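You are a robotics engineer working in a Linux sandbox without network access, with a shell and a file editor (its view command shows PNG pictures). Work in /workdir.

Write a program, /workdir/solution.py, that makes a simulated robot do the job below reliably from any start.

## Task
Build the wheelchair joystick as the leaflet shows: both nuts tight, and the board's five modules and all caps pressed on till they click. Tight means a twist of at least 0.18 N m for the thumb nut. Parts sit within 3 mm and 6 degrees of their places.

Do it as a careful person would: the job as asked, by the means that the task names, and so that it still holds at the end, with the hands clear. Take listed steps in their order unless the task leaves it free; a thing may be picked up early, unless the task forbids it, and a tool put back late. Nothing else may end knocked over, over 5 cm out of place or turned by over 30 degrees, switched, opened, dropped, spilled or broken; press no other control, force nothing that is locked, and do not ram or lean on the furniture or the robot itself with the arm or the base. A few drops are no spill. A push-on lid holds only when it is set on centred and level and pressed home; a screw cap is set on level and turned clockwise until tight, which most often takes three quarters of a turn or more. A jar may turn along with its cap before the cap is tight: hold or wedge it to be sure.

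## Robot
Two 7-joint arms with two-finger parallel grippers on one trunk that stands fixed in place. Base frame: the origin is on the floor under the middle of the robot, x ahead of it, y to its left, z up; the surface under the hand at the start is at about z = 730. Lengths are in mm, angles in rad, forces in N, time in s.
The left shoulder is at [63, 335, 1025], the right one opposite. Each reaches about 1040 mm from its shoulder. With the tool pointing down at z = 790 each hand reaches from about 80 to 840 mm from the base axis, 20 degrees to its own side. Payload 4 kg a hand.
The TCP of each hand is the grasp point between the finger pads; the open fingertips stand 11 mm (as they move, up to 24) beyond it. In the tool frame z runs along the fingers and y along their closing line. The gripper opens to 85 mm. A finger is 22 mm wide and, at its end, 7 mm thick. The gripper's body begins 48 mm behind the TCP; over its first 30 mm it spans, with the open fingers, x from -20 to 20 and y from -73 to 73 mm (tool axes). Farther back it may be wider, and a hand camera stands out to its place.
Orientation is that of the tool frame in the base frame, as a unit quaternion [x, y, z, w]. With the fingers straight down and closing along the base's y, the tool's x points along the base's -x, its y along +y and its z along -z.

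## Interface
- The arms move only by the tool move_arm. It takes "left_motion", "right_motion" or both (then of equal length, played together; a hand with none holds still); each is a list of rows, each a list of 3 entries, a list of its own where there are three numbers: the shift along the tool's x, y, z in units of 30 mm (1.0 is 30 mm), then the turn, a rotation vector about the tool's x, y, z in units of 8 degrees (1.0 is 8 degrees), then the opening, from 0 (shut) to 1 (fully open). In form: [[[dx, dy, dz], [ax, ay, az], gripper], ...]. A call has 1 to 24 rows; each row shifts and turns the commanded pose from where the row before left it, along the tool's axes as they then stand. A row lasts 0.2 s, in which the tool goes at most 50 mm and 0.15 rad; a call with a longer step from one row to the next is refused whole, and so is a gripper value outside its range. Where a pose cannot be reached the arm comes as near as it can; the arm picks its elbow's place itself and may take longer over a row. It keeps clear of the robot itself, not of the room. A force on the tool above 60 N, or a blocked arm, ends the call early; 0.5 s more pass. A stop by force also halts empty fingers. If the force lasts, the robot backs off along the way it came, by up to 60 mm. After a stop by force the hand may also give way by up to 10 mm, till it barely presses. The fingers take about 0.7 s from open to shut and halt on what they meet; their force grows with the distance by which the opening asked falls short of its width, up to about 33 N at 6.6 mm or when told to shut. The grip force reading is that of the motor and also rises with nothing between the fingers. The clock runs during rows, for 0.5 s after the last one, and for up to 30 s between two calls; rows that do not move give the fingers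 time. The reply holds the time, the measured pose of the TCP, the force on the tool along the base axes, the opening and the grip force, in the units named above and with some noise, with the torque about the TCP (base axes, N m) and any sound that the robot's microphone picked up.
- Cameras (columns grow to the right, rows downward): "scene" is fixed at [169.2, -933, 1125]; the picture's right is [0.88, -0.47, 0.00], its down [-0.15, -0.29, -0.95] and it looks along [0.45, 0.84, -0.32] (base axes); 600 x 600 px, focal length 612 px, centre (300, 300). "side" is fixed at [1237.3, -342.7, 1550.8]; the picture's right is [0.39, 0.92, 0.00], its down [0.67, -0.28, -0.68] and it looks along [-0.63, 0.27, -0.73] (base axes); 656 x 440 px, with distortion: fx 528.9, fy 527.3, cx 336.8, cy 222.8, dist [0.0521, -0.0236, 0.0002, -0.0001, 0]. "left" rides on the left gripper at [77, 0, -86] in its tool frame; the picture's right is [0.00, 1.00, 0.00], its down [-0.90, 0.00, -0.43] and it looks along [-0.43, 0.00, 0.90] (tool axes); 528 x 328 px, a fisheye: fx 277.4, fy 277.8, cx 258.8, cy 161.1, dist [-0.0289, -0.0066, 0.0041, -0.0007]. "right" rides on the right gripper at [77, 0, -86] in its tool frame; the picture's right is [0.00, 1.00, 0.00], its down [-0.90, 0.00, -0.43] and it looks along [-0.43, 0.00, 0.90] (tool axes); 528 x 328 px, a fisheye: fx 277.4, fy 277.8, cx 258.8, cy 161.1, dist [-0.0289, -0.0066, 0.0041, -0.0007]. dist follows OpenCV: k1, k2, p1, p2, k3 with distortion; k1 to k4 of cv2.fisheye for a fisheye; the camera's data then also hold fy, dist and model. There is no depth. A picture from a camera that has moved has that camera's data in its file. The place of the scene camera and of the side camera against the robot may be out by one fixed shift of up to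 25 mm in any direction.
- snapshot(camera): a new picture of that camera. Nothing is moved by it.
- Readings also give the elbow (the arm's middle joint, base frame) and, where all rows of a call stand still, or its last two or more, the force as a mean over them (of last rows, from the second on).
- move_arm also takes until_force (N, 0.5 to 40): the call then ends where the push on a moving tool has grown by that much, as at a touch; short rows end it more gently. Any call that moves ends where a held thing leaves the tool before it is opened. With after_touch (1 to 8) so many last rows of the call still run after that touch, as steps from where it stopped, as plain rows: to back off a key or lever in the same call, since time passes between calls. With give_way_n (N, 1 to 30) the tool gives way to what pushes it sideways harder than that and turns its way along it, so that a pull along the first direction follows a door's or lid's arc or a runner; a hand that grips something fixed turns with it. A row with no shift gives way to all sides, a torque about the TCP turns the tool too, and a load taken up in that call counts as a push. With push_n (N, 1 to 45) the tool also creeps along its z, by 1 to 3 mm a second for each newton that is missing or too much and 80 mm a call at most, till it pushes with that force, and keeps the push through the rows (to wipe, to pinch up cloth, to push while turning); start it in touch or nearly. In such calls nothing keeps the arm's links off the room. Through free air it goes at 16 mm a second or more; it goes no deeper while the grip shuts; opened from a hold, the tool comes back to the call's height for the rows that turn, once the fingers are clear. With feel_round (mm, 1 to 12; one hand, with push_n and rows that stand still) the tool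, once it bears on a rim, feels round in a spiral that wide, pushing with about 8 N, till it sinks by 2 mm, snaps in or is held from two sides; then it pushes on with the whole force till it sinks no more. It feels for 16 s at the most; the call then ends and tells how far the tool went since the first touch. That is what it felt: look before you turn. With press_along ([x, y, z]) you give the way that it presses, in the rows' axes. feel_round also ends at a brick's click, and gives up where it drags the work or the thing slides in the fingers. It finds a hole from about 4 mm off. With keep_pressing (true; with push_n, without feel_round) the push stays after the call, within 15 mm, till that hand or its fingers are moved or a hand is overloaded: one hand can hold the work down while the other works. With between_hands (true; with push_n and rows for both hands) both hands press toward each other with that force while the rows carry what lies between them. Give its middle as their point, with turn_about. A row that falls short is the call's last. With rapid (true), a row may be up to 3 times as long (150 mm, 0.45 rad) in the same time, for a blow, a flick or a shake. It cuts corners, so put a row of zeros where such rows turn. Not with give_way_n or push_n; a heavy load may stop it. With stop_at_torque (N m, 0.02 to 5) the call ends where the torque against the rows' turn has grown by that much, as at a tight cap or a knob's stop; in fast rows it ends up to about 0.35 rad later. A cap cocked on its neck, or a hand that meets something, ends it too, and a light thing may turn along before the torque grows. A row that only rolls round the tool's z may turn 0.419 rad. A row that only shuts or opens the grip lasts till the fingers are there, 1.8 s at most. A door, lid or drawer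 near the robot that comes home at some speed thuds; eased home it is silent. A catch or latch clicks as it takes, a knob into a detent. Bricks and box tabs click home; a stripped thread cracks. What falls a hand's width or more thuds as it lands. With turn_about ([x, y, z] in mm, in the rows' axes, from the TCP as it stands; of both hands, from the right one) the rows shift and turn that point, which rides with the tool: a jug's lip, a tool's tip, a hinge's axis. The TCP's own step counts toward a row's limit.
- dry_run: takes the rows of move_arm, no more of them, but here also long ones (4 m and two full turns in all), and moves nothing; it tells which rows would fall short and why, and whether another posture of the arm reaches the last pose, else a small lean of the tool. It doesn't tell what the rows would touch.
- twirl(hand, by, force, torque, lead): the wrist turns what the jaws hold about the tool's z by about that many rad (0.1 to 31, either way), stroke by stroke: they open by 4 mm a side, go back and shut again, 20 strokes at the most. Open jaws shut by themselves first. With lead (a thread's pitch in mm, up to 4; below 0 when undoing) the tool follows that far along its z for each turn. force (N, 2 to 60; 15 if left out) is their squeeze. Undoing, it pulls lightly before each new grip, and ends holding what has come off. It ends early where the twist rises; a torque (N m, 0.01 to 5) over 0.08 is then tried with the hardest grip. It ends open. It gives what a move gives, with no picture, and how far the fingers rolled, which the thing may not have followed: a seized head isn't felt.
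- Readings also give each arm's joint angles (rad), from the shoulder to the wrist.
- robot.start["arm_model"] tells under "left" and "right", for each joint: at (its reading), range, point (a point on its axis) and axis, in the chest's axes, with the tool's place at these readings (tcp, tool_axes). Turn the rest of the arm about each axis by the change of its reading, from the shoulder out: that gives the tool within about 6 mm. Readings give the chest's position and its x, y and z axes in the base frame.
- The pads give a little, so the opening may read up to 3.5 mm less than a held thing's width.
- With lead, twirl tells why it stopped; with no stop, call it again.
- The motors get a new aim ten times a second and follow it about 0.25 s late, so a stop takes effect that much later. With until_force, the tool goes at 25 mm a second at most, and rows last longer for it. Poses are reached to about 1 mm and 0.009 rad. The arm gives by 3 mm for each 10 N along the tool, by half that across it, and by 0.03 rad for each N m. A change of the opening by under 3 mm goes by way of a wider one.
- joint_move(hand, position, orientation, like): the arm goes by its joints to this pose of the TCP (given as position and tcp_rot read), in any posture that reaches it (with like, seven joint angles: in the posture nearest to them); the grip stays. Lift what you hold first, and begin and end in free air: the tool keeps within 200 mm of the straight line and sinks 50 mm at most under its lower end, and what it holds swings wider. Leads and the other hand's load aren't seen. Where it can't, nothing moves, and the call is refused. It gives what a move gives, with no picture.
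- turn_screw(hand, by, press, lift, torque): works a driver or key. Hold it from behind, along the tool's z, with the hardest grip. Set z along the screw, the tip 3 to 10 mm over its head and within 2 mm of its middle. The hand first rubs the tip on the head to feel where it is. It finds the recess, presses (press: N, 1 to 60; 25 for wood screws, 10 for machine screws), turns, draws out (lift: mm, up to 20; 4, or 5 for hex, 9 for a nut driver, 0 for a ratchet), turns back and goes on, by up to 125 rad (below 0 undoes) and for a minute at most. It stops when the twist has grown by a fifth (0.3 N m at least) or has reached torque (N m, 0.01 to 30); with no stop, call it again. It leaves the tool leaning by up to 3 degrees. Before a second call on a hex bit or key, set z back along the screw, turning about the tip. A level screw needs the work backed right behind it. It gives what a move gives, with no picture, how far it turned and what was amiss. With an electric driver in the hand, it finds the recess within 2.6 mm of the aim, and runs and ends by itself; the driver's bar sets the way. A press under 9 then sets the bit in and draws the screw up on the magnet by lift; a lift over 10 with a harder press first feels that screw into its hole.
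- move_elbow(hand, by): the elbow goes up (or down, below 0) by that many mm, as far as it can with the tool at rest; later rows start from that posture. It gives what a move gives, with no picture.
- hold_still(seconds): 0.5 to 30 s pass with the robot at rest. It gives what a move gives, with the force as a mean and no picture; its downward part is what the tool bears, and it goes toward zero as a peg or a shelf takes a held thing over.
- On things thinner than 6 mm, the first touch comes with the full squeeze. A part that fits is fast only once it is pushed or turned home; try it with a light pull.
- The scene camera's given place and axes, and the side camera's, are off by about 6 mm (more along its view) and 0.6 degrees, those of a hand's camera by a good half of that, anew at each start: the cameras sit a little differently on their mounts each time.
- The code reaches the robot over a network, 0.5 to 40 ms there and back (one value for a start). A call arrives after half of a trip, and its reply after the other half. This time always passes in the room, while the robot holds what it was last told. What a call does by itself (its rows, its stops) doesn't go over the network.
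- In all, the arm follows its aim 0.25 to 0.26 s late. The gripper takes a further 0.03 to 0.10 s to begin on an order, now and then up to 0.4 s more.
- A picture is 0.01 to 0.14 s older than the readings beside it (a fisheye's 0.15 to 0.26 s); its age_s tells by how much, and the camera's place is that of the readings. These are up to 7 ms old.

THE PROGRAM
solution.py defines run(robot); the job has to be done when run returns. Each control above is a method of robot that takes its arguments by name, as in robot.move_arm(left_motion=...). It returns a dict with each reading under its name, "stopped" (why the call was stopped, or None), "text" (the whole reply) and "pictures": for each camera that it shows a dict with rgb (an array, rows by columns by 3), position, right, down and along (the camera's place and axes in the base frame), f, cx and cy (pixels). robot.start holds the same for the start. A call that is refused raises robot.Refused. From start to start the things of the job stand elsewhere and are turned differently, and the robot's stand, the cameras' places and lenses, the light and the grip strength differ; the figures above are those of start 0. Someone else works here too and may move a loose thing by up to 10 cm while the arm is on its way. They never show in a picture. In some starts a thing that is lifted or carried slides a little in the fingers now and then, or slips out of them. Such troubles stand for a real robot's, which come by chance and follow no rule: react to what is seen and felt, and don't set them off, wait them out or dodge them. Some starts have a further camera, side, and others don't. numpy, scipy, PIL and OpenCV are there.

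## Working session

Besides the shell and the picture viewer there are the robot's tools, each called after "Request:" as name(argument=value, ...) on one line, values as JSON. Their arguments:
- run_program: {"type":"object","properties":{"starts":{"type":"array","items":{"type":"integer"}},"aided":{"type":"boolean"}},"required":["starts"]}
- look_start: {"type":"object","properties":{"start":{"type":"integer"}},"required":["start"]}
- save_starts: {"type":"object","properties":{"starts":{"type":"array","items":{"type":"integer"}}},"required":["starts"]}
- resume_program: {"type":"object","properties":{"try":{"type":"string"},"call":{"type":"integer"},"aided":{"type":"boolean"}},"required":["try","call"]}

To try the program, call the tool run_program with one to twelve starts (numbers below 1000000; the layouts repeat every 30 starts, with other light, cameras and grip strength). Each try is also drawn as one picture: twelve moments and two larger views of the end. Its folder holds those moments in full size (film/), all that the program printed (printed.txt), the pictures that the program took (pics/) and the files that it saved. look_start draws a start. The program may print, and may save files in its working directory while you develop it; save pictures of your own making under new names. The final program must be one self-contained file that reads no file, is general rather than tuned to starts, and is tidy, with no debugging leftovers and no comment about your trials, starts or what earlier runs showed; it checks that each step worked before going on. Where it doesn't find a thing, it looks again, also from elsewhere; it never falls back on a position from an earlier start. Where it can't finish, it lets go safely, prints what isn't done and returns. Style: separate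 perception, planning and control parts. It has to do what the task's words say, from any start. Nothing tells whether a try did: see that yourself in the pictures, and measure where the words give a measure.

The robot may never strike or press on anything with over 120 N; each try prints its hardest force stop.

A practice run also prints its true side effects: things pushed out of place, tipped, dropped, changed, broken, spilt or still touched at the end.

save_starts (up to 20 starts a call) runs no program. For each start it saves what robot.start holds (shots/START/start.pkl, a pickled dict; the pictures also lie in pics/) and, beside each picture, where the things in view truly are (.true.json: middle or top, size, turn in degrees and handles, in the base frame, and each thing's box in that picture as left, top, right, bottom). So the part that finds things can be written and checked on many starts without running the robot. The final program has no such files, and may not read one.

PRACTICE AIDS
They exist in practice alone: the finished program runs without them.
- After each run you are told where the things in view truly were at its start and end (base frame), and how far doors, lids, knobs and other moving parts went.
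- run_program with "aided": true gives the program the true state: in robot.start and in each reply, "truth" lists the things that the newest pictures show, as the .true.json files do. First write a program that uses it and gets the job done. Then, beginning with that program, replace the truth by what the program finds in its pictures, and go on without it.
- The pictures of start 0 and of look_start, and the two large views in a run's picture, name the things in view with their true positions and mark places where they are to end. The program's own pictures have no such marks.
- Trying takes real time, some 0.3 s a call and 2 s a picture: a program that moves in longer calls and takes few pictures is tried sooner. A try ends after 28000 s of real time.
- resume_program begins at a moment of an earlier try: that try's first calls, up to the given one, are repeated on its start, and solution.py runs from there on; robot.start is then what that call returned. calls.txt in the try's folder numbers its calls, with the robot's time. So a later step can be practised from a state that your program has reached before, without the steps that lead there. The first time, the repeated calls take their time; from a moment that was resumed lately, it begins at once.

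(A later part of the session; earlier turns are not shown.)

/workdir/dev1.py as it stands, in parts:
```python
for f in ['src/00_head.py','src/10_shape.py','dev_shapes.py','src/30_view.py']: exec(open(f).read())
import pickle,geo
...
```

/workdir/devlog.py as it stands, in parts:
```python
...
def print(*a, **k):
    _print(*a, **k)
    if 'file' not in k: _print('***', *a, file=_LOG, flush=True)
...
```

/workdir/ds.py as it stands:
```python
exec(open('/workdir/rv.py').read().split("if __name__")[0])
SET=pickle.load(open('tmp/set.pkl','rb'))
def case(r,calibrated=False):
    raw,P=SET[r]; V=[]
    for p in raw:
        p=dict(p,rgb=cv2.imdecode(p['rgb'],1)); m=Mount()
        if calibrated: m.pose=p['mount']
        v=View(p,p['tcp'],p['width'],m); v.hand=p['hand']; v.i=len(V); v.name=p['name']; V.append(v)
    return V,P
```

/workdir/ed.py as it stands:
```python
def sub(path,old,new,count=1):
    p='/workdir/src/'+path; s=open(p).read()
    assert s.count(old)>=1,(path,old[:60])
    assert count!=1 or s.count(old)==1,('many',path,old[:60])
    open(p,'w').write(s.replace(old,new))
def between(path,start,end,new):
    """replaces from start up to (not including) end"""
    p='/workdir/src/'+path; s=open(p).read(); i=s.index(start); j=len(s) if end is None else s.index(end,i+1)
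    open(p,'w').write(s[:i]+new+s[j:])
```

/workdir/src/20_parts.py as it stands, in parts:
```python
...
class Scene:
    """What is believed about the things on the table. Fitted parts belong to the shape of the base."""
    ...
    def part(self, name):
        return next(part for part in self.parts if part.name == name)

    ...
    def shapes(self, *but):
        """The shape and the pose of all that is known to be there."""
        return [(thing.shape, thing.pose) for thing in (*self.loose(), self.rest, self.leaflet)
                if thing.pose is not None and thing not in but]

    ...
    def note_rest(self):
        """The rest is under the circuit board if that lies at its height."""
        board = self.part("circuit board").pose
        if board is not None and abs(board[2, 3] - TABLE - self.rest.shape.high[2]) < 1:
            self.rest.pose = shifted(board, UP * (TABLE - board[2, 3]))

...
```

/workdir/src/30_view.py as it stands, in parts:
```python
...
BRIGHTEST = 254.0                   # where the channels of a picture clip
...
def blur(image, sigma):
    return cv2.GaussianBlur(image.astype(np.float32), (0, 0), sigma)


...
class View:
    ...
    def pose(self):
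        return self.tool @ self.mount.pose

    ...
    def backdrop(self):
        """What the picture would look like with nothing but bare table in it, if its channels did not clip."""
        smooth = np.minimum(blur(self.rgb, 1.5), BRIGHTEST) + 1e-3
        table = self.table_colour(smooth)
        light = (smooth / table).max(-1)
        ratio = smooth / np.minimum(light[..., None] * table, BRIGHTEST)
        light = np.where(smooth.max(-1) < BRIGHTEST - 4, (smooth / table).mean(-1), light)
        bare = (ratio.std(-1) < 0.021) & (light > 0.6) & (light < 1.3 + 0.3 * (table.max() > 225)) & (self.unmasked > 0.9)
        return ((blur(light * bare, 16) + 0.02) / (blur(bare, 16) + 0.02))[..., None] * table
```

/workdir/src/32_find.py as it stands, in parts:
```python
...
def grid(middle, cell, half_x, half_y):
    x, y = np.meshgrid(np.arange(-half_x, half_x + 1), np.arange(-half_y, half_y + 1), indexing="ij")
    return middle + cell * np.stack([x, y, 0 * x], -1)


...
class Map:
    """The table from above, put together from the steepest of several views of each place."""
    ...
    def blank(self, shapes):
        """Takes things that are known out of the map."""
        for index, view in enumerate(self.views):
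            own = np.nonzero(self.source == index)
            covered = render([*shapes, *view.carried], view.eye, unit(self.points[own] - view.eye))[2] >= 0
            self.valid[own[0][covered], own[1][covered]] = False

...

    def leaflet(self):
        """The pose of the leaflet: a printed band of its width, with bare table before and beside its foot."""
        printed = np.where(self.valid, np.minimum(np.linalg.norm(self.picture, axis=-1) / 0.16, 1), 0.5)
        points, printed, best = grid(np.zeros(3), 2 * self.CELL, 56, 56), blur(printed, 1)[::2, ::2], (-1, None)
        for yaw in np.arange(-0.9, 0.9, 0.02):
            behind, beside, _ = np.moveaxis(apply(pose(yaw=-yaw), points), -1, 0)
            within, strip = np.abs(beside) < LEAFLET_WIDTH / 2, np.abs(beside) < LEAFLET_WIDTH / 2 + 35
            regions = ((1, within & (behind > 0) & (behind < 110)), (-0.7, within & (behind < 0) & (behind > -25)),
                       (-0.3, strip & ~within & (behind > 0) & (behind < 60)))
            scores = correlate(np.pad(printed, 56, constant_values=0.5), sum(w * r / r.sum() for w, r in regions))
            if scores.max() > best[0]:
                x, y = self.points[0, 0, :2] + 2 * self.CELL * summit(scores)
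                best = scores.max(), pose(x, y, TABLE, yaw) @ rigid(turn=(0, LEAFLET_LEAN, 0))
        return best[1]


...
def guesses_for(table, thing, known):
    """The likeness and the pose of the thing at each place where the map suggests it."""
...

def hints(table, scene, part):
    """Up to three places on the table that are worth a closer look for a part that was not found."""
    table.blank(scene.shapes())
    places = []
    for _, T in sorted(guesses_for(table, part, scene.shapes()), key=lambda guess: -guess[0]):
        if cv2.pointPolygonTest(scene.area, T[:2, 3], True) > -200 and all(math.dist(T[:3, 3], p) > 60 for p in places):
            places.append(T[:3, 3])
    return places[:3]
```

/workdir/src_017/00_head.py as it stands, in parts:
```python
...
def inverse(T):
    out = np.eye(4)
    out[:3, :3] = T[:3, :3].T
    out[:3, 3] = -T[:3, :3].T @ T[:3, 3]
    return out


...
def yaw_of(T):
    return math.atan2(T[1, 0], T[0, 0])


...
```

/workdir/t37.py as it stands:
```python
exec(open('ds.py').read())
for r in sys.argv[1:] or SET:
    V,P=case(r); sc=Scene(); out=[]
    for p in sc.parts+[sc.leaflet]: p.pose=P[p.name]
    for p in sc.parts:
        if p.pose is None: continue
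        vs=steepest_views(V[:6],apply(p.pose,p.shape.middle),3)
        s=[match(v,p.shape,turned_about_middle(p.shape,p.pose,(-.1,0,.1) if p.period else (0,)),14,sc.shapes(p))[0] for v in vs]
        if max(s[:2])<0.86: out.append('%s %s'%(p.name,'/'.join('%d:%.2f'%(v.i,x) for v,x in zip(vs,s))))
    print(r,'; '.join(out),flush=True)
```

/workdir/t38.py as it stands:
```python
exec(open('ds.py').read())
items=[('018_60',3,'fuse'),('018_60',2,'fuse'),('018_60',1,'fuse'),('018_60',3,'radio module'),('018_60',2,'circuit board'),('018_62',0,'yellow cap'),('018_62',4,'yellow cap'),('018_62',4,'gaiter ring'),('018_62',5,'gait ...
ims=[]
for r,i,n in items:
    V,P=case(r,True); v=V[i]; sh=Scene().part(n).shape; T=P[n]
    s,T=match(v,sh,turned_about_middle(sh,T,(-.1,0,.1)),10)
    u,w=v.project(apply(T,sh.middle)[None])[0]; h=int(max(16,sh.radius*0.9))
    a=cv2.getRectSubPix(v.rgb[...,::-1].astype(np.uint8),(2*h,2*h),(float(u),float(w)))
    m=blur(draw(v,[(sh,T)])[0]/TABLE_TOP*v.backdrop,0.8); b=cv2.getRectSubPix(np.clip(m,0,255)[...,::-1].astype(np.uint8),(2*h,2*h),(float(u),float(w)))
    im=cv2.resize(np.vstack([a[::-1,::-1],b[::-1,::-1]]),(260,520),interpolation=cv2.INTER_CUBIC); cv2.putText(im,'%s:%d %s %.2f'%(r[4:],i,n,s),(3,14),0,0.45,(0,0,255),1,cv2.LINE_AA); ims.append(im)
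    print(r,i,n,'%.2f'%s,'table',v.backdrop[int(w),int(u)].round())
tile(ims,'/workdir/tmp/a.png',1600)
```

View /workdir/tmp/a.png

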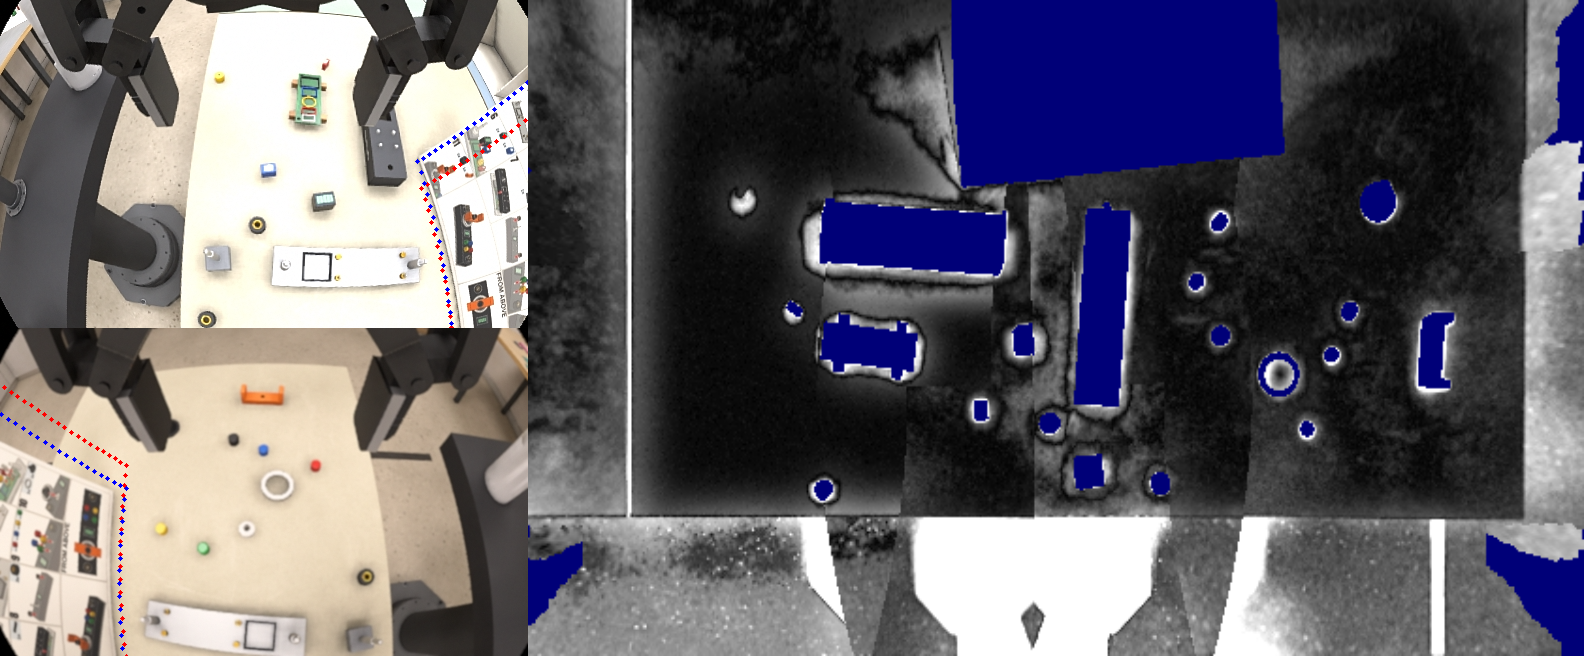

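```bash
cd /workdir && cat > e1.py <<'E'
from ed import *
sub('30_view.py','''        return ((blur(light * bare, 16) + 0.02)''','''        light *= 1 + 0.15 * (smooth.min(-1) > BRIGHTEST - 3)
        return ((blur(light * bare, 16) + 0.02)''')
sub('32_find.py','''        points, printed, best = grid(np.zeros(3), 2 * self.CELL, 56, 56), blur(printed, 1)[::2, ::2], (-1, None)
''','''        printed = ndimage.grey_closing(blur(printed, 1)[::2, ::2], 7)
        points, best = grid(np.zeros(3), 2 * self.CELL, 56, 56), (-1, None)
''')
sub('32_find.py','''    def leaflet(self):''','''    def blobs(self):
        """The places of small marks on otherwise bare table, the plainest first."""
        marks = np.minimum(np.linalg.norm(self.picture, axis=-1), 0.25)
        valid = ndimage.binary_erosion(self.valid, iterations=4)
        middle, round_about = (blur(marks * valid, sigma) / (blur(valid, sigma) + 0.1) for sigma in (2, 12))
        plain = middle - 2 * round_about
        peaks = np.argwhere((plain == ndimage.maximum_filter(plain, 21)) & (plain > 0.015))
        return [self.points[i, j] for i, j in sorted(peaks, key=lambda peak: -plain[tuple(peak)])]

    def leaflet(self):''')
between('32_find.py','def hints(',None,'''def hints(table, scene, part):
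    """Up to five places on the table that are worth a closer look for a part that was not found."""
    table.blank(scene.shapes())
    guesses = sorted(guesses_for(table, part, scene.shapes()), key=lambda guess: -guess[0])
    likely, marked = ([at for at in places if cv2.pointPolygonTest(scene.area, at[:2], True) > -250]
                      for places in ([T[:3, 3] for _, T in guesses], table.blobs()))
    places = []
    for at in marked[:1] + likely[:1] + marked[1:3] + likely[1:]:
        if all(math.dist(at, place) > 60 for place in places):
            places.append(at)
    return places[:5]
''')
E
python3 e1.py; cat > t42.py <<'E'
exec(open('ds.py').read())
for r in SET:
    V,P=case(r); table=Map(V[:6],(620,-30),(400,700)); L=table.leaflet(); e=inverse(P['leaflet'])@L
    V,P=case(r,True); sc=Scene()
    for p in sc.parts+[sc.leaflet]: p.pose=P[p.name]
    sc.note_rest(); sc.area=cv2.convexHull(np.float32([p.pose[:2,3] for p in sc.parts if p.pose is not None])); out=[]
    for n in ('radio module','gaiter ring','yellow cap','centring cone'):
        p=sc.part(n); T=p.pose; p.pose=None; table=Map(V[:6],(620,-30),(400,700)); table.blank(sc.shapes()); p.pose=T
        B=[b for b in table.blobs() if cv2.pointPolygonTest(sc.area,b[:2],True)>-250]
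        out.append('%s/%d'%(next((i for i,b in enumerate(B) if math.dist(b[:2],T[:2,3])<35),None),len(B)))
    print(r,'leaflet',e[:2,3].round(),'%.2f'%yaw_of(e),'blob ranks',out,flush=True)
E
export OMP_NUM_THREADS=1 OPENBLAS_NUM_THREADS=1; python3 t42.py & python3 t37.py 018_60 018_62 018_78; wait; python3 t38.py > /dev/null
```

```text
018_60 radio module 3:0.11
018_62 radio module 2:0.82/5:0.73/1:0.81
018_60 leaflet [  2. -32.] -0.04 blob ranks ['0/17', '12/17', '1/18', '0/18']
018_78 gaiter ring 0:0.81/4:0.83/5:0.60
018_62 leaflet [-199.  235.] 0.29 blob ranks ['0/17', '1/16', '0/17', '1/17']
018_63 leaflet [-1.  5.] -0.02 blob ranks ['0/6', '5/7', '0/7', '0/7']
018_77 leaflet [-1.  1.] -0.00 blob ranks ['0/6', '2/5', '0/6', '0/5']
018_78 leaflet [-0. -5.] 0.02 blob ranks ['3/13', '2/12', '0/13', '0/13']
018_82 leaflet [-57. -56.] 0.42 blob ranks ['0/8', '2/7', '0/8', '0/8']
018_67 leaflet [-0. -2.] -0.00 blob ranks ['0/12', '6/12', '0/13', '0/13']
018_81 leaflet [-0.  1.] -0.00 blob ranks ['0/7', '4/6', '0/6', '0/7']
016_4 leaflet [-0. -1.] -0.00 blob ranks ['0/11', '6/10', '0/11', '0/11']
016_8 leaflet [-1. -3.] -0.00 blob ranks ['0/7', '1/8', '0/8', '2/8']
016_12 leaflet [ 0. -0.] -0.00 blob ranks ['0/15', '6/14', '0/15', '0/15']
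016_14 leaflet [ 0. -1.] -0.00 blob ranks ['None/4', '0/4', '2/5', '0/5']
015_7 leaflet [-0.  1.] 0.00 blob ranks ['0/6', '3/7', '0/6', '0/6']
015_10 leaflet [-164.  198.] -0.60 blob ranks ['1/12', '2/10', '0/12', '1/12']
013_3 leaflet [-1.  2.] -0.02 blob ranks ['0/8', '4/9', '0/9', '0/8']
013_5 leaflet [-1.  2.] 0.00 blob ranks ['0/8', '1/8', '0/8', '0/8']
013_6 leaflet [-0. -1.] -0.00 blob ranks ['0/5', 'None/5', '0/5', '0/6']
```

```bash
cd /workdir && ls && wc -l src/*.py && cat src/30_view.py
```

```text
brief.sh
data.py
dev.py
dev1.py
dev_shapes.py
devlog.py
ds.py
e1.py
ed.py
ex1.py
ex2.py
ex3.py
exlib.py
exlib2.py
fake.py
geo.py
lg.sh
lg2.sh
mk.sh
mklay.py
mkset.py
pics
runs
rv.py
shots
show.py
solution.py
spies.py
src
src_016
src_017
start0
t1.py
t10.py
t11.py
t12.py
t13.py
t14.py
t15.py
t16.py
t17.py
t18.py
t19.py
t2.py
t20.py
t21.py
t22.py
t23.py
t24.py
t25.py
t26.py
t27.py
t28.py
t29.py
t3.py
t30.py
t31.py
t32.py
t33.py
t34.py
t35.py
t36.py
t37.py
t38.py
t39.py
t4.py
t40.py
t41.py
t42.py
t5.py
t6.py
t7.py
t8.py
t9.py
tmp
x1.py
x2.py
   76 src/00_head.py
  160 src/10_shape.py
  277 src/20_parts.py
  146 src/30_view.py
  217 src/32_find.py
  215 src/34_measure.py
  374 src/50_plan.py
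  156 src/60_control.py
  379 src/70_job.py
 2000 total
# ======================================================================================
# Perception: pictures, and what a scene of shapes would look like in them
# ======================================================================================

CAMERA_PLACE = np.array([77.0, 0.0, -86.0])
CAMERA_AXES = np.array([[0, -0.9026, -0.4305], [1, 0, 0], [0, -0.4305, 0.9026]])
HUES = np.array([[0.707, 0.408], [-0.707, 0.408], [0.0, -0.816]])
BRIGHTEST = 254.0                   # where the channels of a picture clip


def render(scene, eye, rays):
    """Distance, colour and index into scene (a list of shape and pose; -1: table) along rays."""
    depth = np.where(rays[:, 2] < -1e-3, (TABLE - eye[2]) / np.minimum(rays[:, 2], -1e-3), 1e5) + 0.01
    colour, owner = np.tile(TABLE_TOP, (len(rays), 1)), np.full(len(rays), -1)
    for index, (shape, T) in enumerate(scene):
        towards = apply(T, shape.middle) - eye
        near = np.flatnonzero(towards @ towards - (rays @ towards) ** 2 < shape.radius ** 2)
        if len(near):
            hit, distance, paint, normal = shape.trace(apply(inverse(T), eye), rays[near] @ T[:3, :3])
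            first = distance < depth[near[hit]]
            light = 0.6 + 0.4 * (normal[first] @ T[2, :3])
            hit = near[hit[first]]
            depth[hit], colour[hit], owner[hit] = distance[first], paint[first] * light[:, None], index
    return depth, colour, owner


def features(colours):
    """Colours, as shares of the table's, turned into brightness and two hues that are zero on the table."""
    level = colours.mean(-1, keepdims=True)
    hue = 5 * (colours @ HUES) / (level + 0.25)
    hue /= 1 + np.linalg.norm(hue, axis=-1, keepdims=True)
    return np.concatenate([level - 1, hue], -1).astype(np.float32)


def blur(image, sigma):
    return cv2.GaussianBlur(image.astype(np.float32), (0, 0), sigma)


class Mount:
    """Where a hand camera sits on its tool; refined by calibration."""

    def __init__(self):
        self.pose = np.eye(4)
        self.pose[:3, :3], self.pose[:3, 3] = Rotation.from_matrix(CAMERA_AXES).as_matrix(), CAMERA_PLACE


class View:
    """One picture of a hand camera, with the pose and the opening of its tool, and what that carries."""

    def __init__(self, picture, position, opening, mount, load=()):
        self.rgb = picture["rgb"].astype(np.float32)
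        self.focal = np.array([picture["f"], picture["fy"]])
        self.centre = np.array([picture["cx"], picture["cy"]])
        self.distortion = np.array(picture["dist"], float)
        axes = np.column_stack([picture["right"], picture["down"], picture["along"]])
        self.tool = np.eye(4)
        self.tool[:3, :3] = Rotation.from_matrix(axes @ CAMERA_AXES.T).as_matrix()
        self.tool[:3, 3] = position
        self.opening, self.mount = opening, mount
        self.carried = [(shape, self.tool @ hold) for shape, hold in load]

    @property
    def pose(self):
        return self.tool @ self.mount.pose

    @property
    def eye(self):
        return self.pose[:3, 3]

    def _bend(self, angle):
        return angle * np.polyval(np.r_[self.distortion[::-1], 1.0], angle * angle)

    def pixels(self, local):
        """Pixels of points that are given in the camera's own frame."""
        across = np.hypot(local[..., 0], local[..., 1]) + 1e-9
        scale = self._bend(np.minimum(np.arctan2(across, local[..., 2]), 1.5)) / across
        return local[..., :2] * scale[..., None] * self.focal + self.centre

    def project(self, points):
        return self.pixels(apply(inverse(self.pose), points))

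    def rays(self, pixels):
        plane = (np.asarray(pixels, float) - self.centre) / self.focal
        bent = np.linalg.norm(plane, axis=-1, keepdims=True) + 1e-9
        angles = np.linspace(0, 1.5, 300)
        angle = np.interp(bent, self._bend(angles), angles)
        return np.concatenate([plane / bent * np.sin(angle), np.cos(angle)], -1) @ self.pose[:3, :3].T

    def sample(self, image, pixels):
        grid = np.ascontiguousarray(pixels, np.float32).reshape(len(pixels), -1, 2)
        values = cv2.remap(image, grid, None, cv2.INTER_CUBIC, borderMode=cv2.BORDER_CONSTANT)
        return values.reshape(pixels.shape[:-1] + image.shape[2:])

    def shows(self, pixels):
        """Whether pixels lie inside the picture and its dark corners, and not on the hand."""
        return self.sample(self.unmasked, pixels) > 0.9

    @cached_property
    def coarse_pixels(self):
        rows, columns = self.rgb.shape[:2]
        return np.stack(np.meshgrid(np.arange(0.5, columns, 2), np.arange(0.5, rows, 2)), -1)

    def full_size(self, coarse):
        return cv2.resize(coarse.astype(np.float32), self.rgb.shape[1::-1])

    @cached_property
    def unmasked(self):
        pixels, hand = self.coarse_pixels, [(hand_shape(round(self.opening), 2.0), self.tool)]
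        free = render(hand, self.eye, self.rays(pixels).reshape(-1, 3))[2].reshape(pixels.shape[:2]) < 0
        free &= np.linalg.norm(pixels - self.centre, axis=-1) < 268
        free[[0, -1]] = free[:, [0, -1]] = False
        return self.full_size(free)

    @cached_property
    def features(self):
        return features(self.rgb / np.minimum(self.backdrop, BRIGHTEST))

    def table_at(self, point):
        """The colour, before clipping, that bare table has where the picture shows point."""
        column, row = np.clip(self.project(point[None])[0], 0, np.subtract(self.rgb.shape[1::-1], 1)).astype(int)
        return self.backdrop[row, column]

    def table_colour(self, smooth):
        """The colour of the well-lit table, from cream pixels that are not clipped, if possible in its middle."""
        rays, (red, green, blue) = self.rays(self.coarse_pixels), np.moveaxis(smooth, -1, 0)
        ground = self.eye + rays * (TABLE - self.eye[2]) / np.minimum(rays[..., 2:], -1e-3)
        chosen = self.unmasked > 0.9
        for test in ((red > 0.94 * green) & (red < 1.2 * green) & (blue > 0.76 * green) & (green > 90)
                     & (blue < 0.95 * np.maximum(red, green)), smooth.max(-1) < BRIGHTEST - 4,
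                     self.full_size((np.abs(ground[..., :2] - (620, 0)) < (220, 550)).all(-1)) > 0.5):
            if (chosen & test).sum() > 1000:
                chosen &= test
        colours = smooth[chosen]
        return np.median(colours[colours.sum(1) >= np.median(colours.sum(1))], 0)

    @cached_property
    def backdrop(self):
        """What the picture would look like with nothing but bare table in it, if its channels did not clip."""
        smooth = np.minimum(blur(self.rgb, 1.5), BRIGHTEST) + 1e-3
        table = self.table_colour(smooth)
        light = (smooth / table).max(-1)
        ratio = smooth / np.minimum(light[..., None] * table, BRIGHTEST)
        light = np.where(smooth.max(-1) < BRIGHTEST - 4, (smooth / table).mean(-1), light)
        bare = (ratio.std(-1) < 0.021) & (light > 0.6) & (light < 1.3 + 0.3 * (table.max() > 225)) & (self.unmasked > 0.9)
        light *= 1 + 0.15 * (smooth.min(-1) > BRIGHTEST - 3)
        return ((blur(light * bare, 16) + 0.02) / (blur(bare, 16) + 0.02))[..., None] * table
```

```bash
cd /workdir && cat src/32_find.py
```

```text
# ======================================================================================
# Perception: finding things on the table
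# ======================================================================================

SEEN = 0.78     # the likeness from which a thing counts as seen


def correlate(image, template):
    return cv2.matchTemplate(np.ascontiguousarray(image, np.float32), np.ascontiguousarray(template, np.float32),
                             cv2.TM_CCORR)


def likeness(picture, valid, template, support, least=0.7):
    """For every shift of template over picture, how alike the two are on support: 1 is the same."""
    picture, energy = picture * valid[..., None], (template ** 2).sum(-1)
    expected = np.maximum(correlate(valid, energy), least * energy.sum())
    return 2 * correlate(picture, template) / (correlate((picture ** 2).sum(-1), support) + expected + 1e-6)


def template_of(shape, T, eye, points, cell, softness, light=1.0, table=TABLE_TOP):
    """The features of shape at T on a grid of points, and the cells on it or close to it.

    light is the share of the light that falls on the shape, table the colour that the table has in the picture.
    """
    _, colour, owner = render([(shape, T)], eye, unit(points - eye).reshape(-1, 3))
    colour, covered = (colour / TABLE_TOP).reshape(points.shape), (owner == 0).reshape(points.shape[:2])
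    shadow = np.where(covered, light, 1 - 0.3 * blur(covered, 3 / cell))
    near = ndimage.distance_transform_edt(~covered) < 1.5 + 3.5 / cell
    seen = np.minimum(blur(colour * shadow[..., None], softness) * table, BRIGHTEST)
    return features(seen / np.minimum(table, BRIGHTEST)), near


def grid(middle, cell, half_x, half_y):
    x, y = np.meshgrid(np.arange(-half_x, half_x + 1), np.arange(-half_y, half_y + 1), indexing="ij")
    return middle + cell * np.stack([x, y, 0 * x], -1)


def summit(scores):
    """The index of the highest score, to a fraction of a cell."""
    i, j = np.unravel_index(scores.argmax(), scores.shape)
    padded = np.pad(scores, 1, mode="reflect")
    lines = padded[i:i + 3, j + 1], padded[i + 1, j:j + 3]
    return np.array([i, j]) + [0.5 * (a - c) / min(a - 2 * b + c, -1e-6) for a, b, c in lines]


def match(view, shape, poses, reach, others=(), light=1.0):
    """The likeness and the pose, of the poses shifted by up to reach, at which view shows shape best."""
    middle, eye = np.mean([apply(T, shape.middle) for T in poses], 0), view.eye
    pixel = np.linalg.norm(middle - eye) / view.focal[0]
    cell = max(pixel, shape.radius / 55)
    outline = np.vstack([apply(T, shape.points[::5]) for T in poses]) - eye
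    extent = np.abs(eye + outline * (middle[2] - eye[2]) / np.minimum(outline[:, 2:], -20) - middle).max(0)
    slack = math.ceil(reach / cell)
    points = grid(middle, cell, *(np.minimum((extent[:2] + 4) / cell, 110).astype(int) + 3 + slack))
    pixels = view.project(points)
    valid = view.shows(pixels)
    if not valid.any():
        return 0.0, poses[0]
    hidden = render([*others, *view.carried], eye, unit(points - eye).reshape(-1, 3))[2].reshape(valid.shape) >= 0
    valid &= ~ndimage.binary_dilation(hidden, iterations=2)
    picture, inner, best = view.sample(view.features, pixels), points[slack:-slack, slack:-slack], (0.0, poses[0])
    for T in poses:
        template, support = template_of(shape, T, eye, inner, cell, 0.9 * pixel / cell, light, view.table_at(middle))
        scores = likeness(picture, valid, template, support, 0.3 if shape.radius > 100 else 0.6)
        if scores.max() > best[0]:
            best = float(scores.max()), shifted(T, [*(summit(scores) - slack) * cell, 0])
    return best


def turned_about_middle(shape, T, angles):
    pivot = pose(*apply(T, shape.middle))
    return [pivot @ pose(yaw=angle) @ inverse(pivot) @ T for angle in angles]


def yaw_step(shape):
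    return float(np.clip(4.5 / shape.radius, 0.05, 0.4))


class Map:
    """The table from above, put together from the steepest of several views of each place."""

    CELL = 2.5

    def __init__(self, views, middle, half_size):
        self.points = grid(np.array([*middle[:2], TABLE + 10]), self.CELL, *(int(h / self.CELL) for h in half_size))
        self.views, self.picture = views, np.zeros(self.points.shape, np.float32)
        self.source, steepest = np.full(self.points.shape[:2], -1), np.full(self.points.shape[:2], 0.4)
        for index, view in enumerate(views):
            pixels, steepness = view.project(self.points), unit(view.eye - self.points)[..., 2]
            better = view.shows(pixels) & (steepness > steepest)
            self.picture[better] = view.sample(view.features, pixels)[better]
            self.source[better], steepest[better] = index, steepness[better]
        self.valid = self.source >= 0

    def blank(self, shapes):
        """Takes things that are known out of the map."""
        for index, view in enumerate(self.views):
            own = np.nonzero(self.source == index)
            covered = render([*shapes, *view.carried], view.eye, unit(self.points[own] - view.eye))[2] >= 0
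            self.valid[own[0][covered], own[1][covered]] = False

    def clutter(self, radius):
        """For each cell, how much of the ring just beyond that radius round it is not bare table."""
        half = int((radius + 32) / self.CELL)
        away = np.linalg.norm(grid(np.zeros(3), self.CELL, half, half), axis=-1)
        ring = (away > radius + 8) & (away < radius + 32)
        marked = np.clip(np.linalg.norm(self.picture, axis=-1) / 0.2 - 0.4, 0, 1) * self.valid
        return correlate(np.pad(marked, half), ring) / (correlate(np.pad(self.valid, half), ring) + 1)

    def candidates(self, thing, stance, count):
        """The poses at which the map looks most like the thing, lying in that stance, with the clutter there."""
        shape, half = thing.shape, int(thing.shape.radius / self.CELL) + 4
        stance = shifted(stance, [*-apply(stance, shape.middle)[:2], 0])
        poses = [pose(yaw=yaw) @ stance for yaw in np.arange(0, thing.repeat(stance) or 1e-3, 1.5 * yaw_step(shape))]
        points, eye = grid(np.array([0, 0, TABLE]), self.CELL, half, half), np.array([0, 0, 5000.0])
        picture, valid = np.pad(self.picture, ((half, half), (half, half), (0, 0))), np.pad(self.valid, half)
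        scores = np.array([likeness(picture, valid, *template_of(shape, T, eye, points, self.CELL, 0.7)) for T in poses])
        clutter = self.clutter(shape.radius)
        best = scores.max(0) - 0.45 * clutter
        peaks = np.argwhere((best == ndimage.maximum_filter(best, 9)) & (best > 0.2))
        return [(shifted(poses[scores[:, i, j].argmax()], [*self.points[i, j, :2], 0]), clutter[i, j])
                for i, j in sorted(peaks, key=lambda peak: -best[tuple(peak)])[:count]]

    def blobs(self):
        """The places of small marks on otherwise bare table, the plainest first."""
        marks = np.minimum(np.linalg.norm(self.picture, axis=-1), 0.25)
        valid = ndimage.binary_erosion(self.valid, iterations=4)
        middle, round_about = (blur(marks * valid, sigma) / (blur(valid, sigma) + 0.1) for sigma in (2, 12))
        plain = middle - 2 * round_about
        peaks = np.argwhere((plain == ndimage.maximum_filter(plain, 21)) & (plain > 0.015))
        return [self.points[i, j] for i, j in sorted(peaks, key=lambda peak: -plain[tuple(peak)])]

    def leaflet(self):
        """The pose of the leaflet: a printed band of its width, with bare table before and beside its foot."""
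        printed = np.where(self.valid, np.minimum(np.linalg.norm(self.picture, axis=-1) / 0.16, 1), 0.5)
        printed = ndimage.grey_closing(blur(printed, 1)[::2, ::2], 7)
        points, best = grid(np.zeros(3), 2 * self.CELL, 56, 56), (-1, None)
        for yaw in np.arange(-0.9, 0.9, 0.02):
            behind, beside, _ = np.moveaxis(apply(pose(yaw=-yaw), points), -1, 0)
            within, strip = np.abs(beside) < LEAFLET_WIDTH / 2, np.abs(beside) < LEAFLET_WIDTH / 2 + 35
            regions = ((1, within & (behind > 0) & (behind < 110)), (-0.7, within & (behind < 0) & (behind > -25)),
                       (-0.3, strip & ~within & (behind > 0) & (behind < 60)))
            scores = correlate(np.pad(printed, 56, constant_values=0.5), sum(w * r / r.sum() for w, r in regions))
            if scores.max() > best[0]:
                x, y = self.points[0, 0, :2] + 2 * self.CELL * summit(scores)
                best = scores.max(), pose(x, y, TABLE, yaw) @ rigid(turn=(0, LEAFLET_LEAN, 0))
        return best[1]


def steepest_views(views, point, count):
    seen = [view for view in views if view.shows(view.project(point[None]))[0]]
    return sorted(seen, key=lambda view: unit(point - view.eye)[2])[:count]


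def examine(views, thing, T, others):
    """The likeness and the pose of a thing near the rough pose T, from the two best of the views.

    In a view from near by, edges in the right places add to the likeness.
    """
    shape, repeat, step = thing.shape, thing.repeat(T), yaw_step(thing.shape)
    angles = [flip + turn for flip in ((0, math.pi) if repeat > 4 else (0,))
              for turn in ((-step, 0, step) if repeat else (0,))]
    poses, best = turned_about_middle(shape, T, angles), (0.0, T)
    for view in steepest_views(views, apply(T, shape.middle), 2):
        score, found = match(view, shape, poses, 8 + 0.25 * shape.radius, others)
        if score > 0.6 and np.linalg.norm(found[:3, 3] - view.eye) < 320:
            score += 0.3 * max(0, fit(view, shape, found, others)[1] - 0.55)
        best = max(best, (score, found), key=lambda guess: guess[0])
    return best


def guesses_for(table, thing, known):
    """The likeness and the pose of the thing at each place where the map suggests it."""
    guesses = []
    for rank, stance in enumerate(thing.stances()):
        for T, clutter in table.candidates(thing, stance, 3 if rank else 5):
            score, T = examine(table.views, thing, T, known)
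            doubts = sum(math.dist(place, T[:2, 3]) < 30 for place in thing.ruled_out)
            guesses.append((score - 0.2 * max(0, clutter - 0.15) - 0.05 * bool(rank) - 0.06 * doubts, T))
    return guesses


def search(table, scene, wanted):
    """Gives poses to those of the wanted things that the map shows: the large ones first, then the rest."""
    wanted = sorted(wanted, key=lambda thing: -thing.shape.radius)
    small = [thing for thing in wanted if thing.shape.radius < 40]
    for group in [[thing] for thing in wanted if thing not in small] + [small] * bool(small):
        known = scene.shapes()
        table.blank(known)
        places, best = [], {}
        for row, thing in enumerate(group):
            for score, T in guesses_for(table, thing, known):
                middle = apply(T, thing.shape.middle)[:2]
                column = next((i for i, place in enumerate(places) if math.dist(place, middle) < 15), len(places))
                places += [middle] * (column == len(places))
                if score > best.get((row, column), (SEEN,))[0]:
                    best[row, column] = score, T
        scores = np.zeros((len(group), len(places)))
        for key, (score, _) in best.items():
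            scores[key] = score - SEEN + 0.05
        for row, column in zip(*linear_sum_assignment(scores, maximize=True)):
            if (row, column) in best:
                group[row].pose = best[row, column][1]
        scene.note_rest()


def hints(table, scene, part):
    """Up to five places on the table that are worth a closer look for a part that was not found."""
    table.blank(scene.shapes())
    guesses = sorted(guesses_for(table, part, scene.shapes()), key=lambda guess: -guess[0])
    likely, marked = ([at for at in places if cv2.pointPolygonTest(scene.area, at[:2], True) > -250]
                      for places in ([T[:3, 3] for _, T in guesses], table.blobs()))
    places = []
    for at in marked[:1] + likely[:1] + marked[1:3] + likely[1:]:
        if all(math.dist(at, place) > 60 for place in places):
            places.append(at)
    return places[:5]
```

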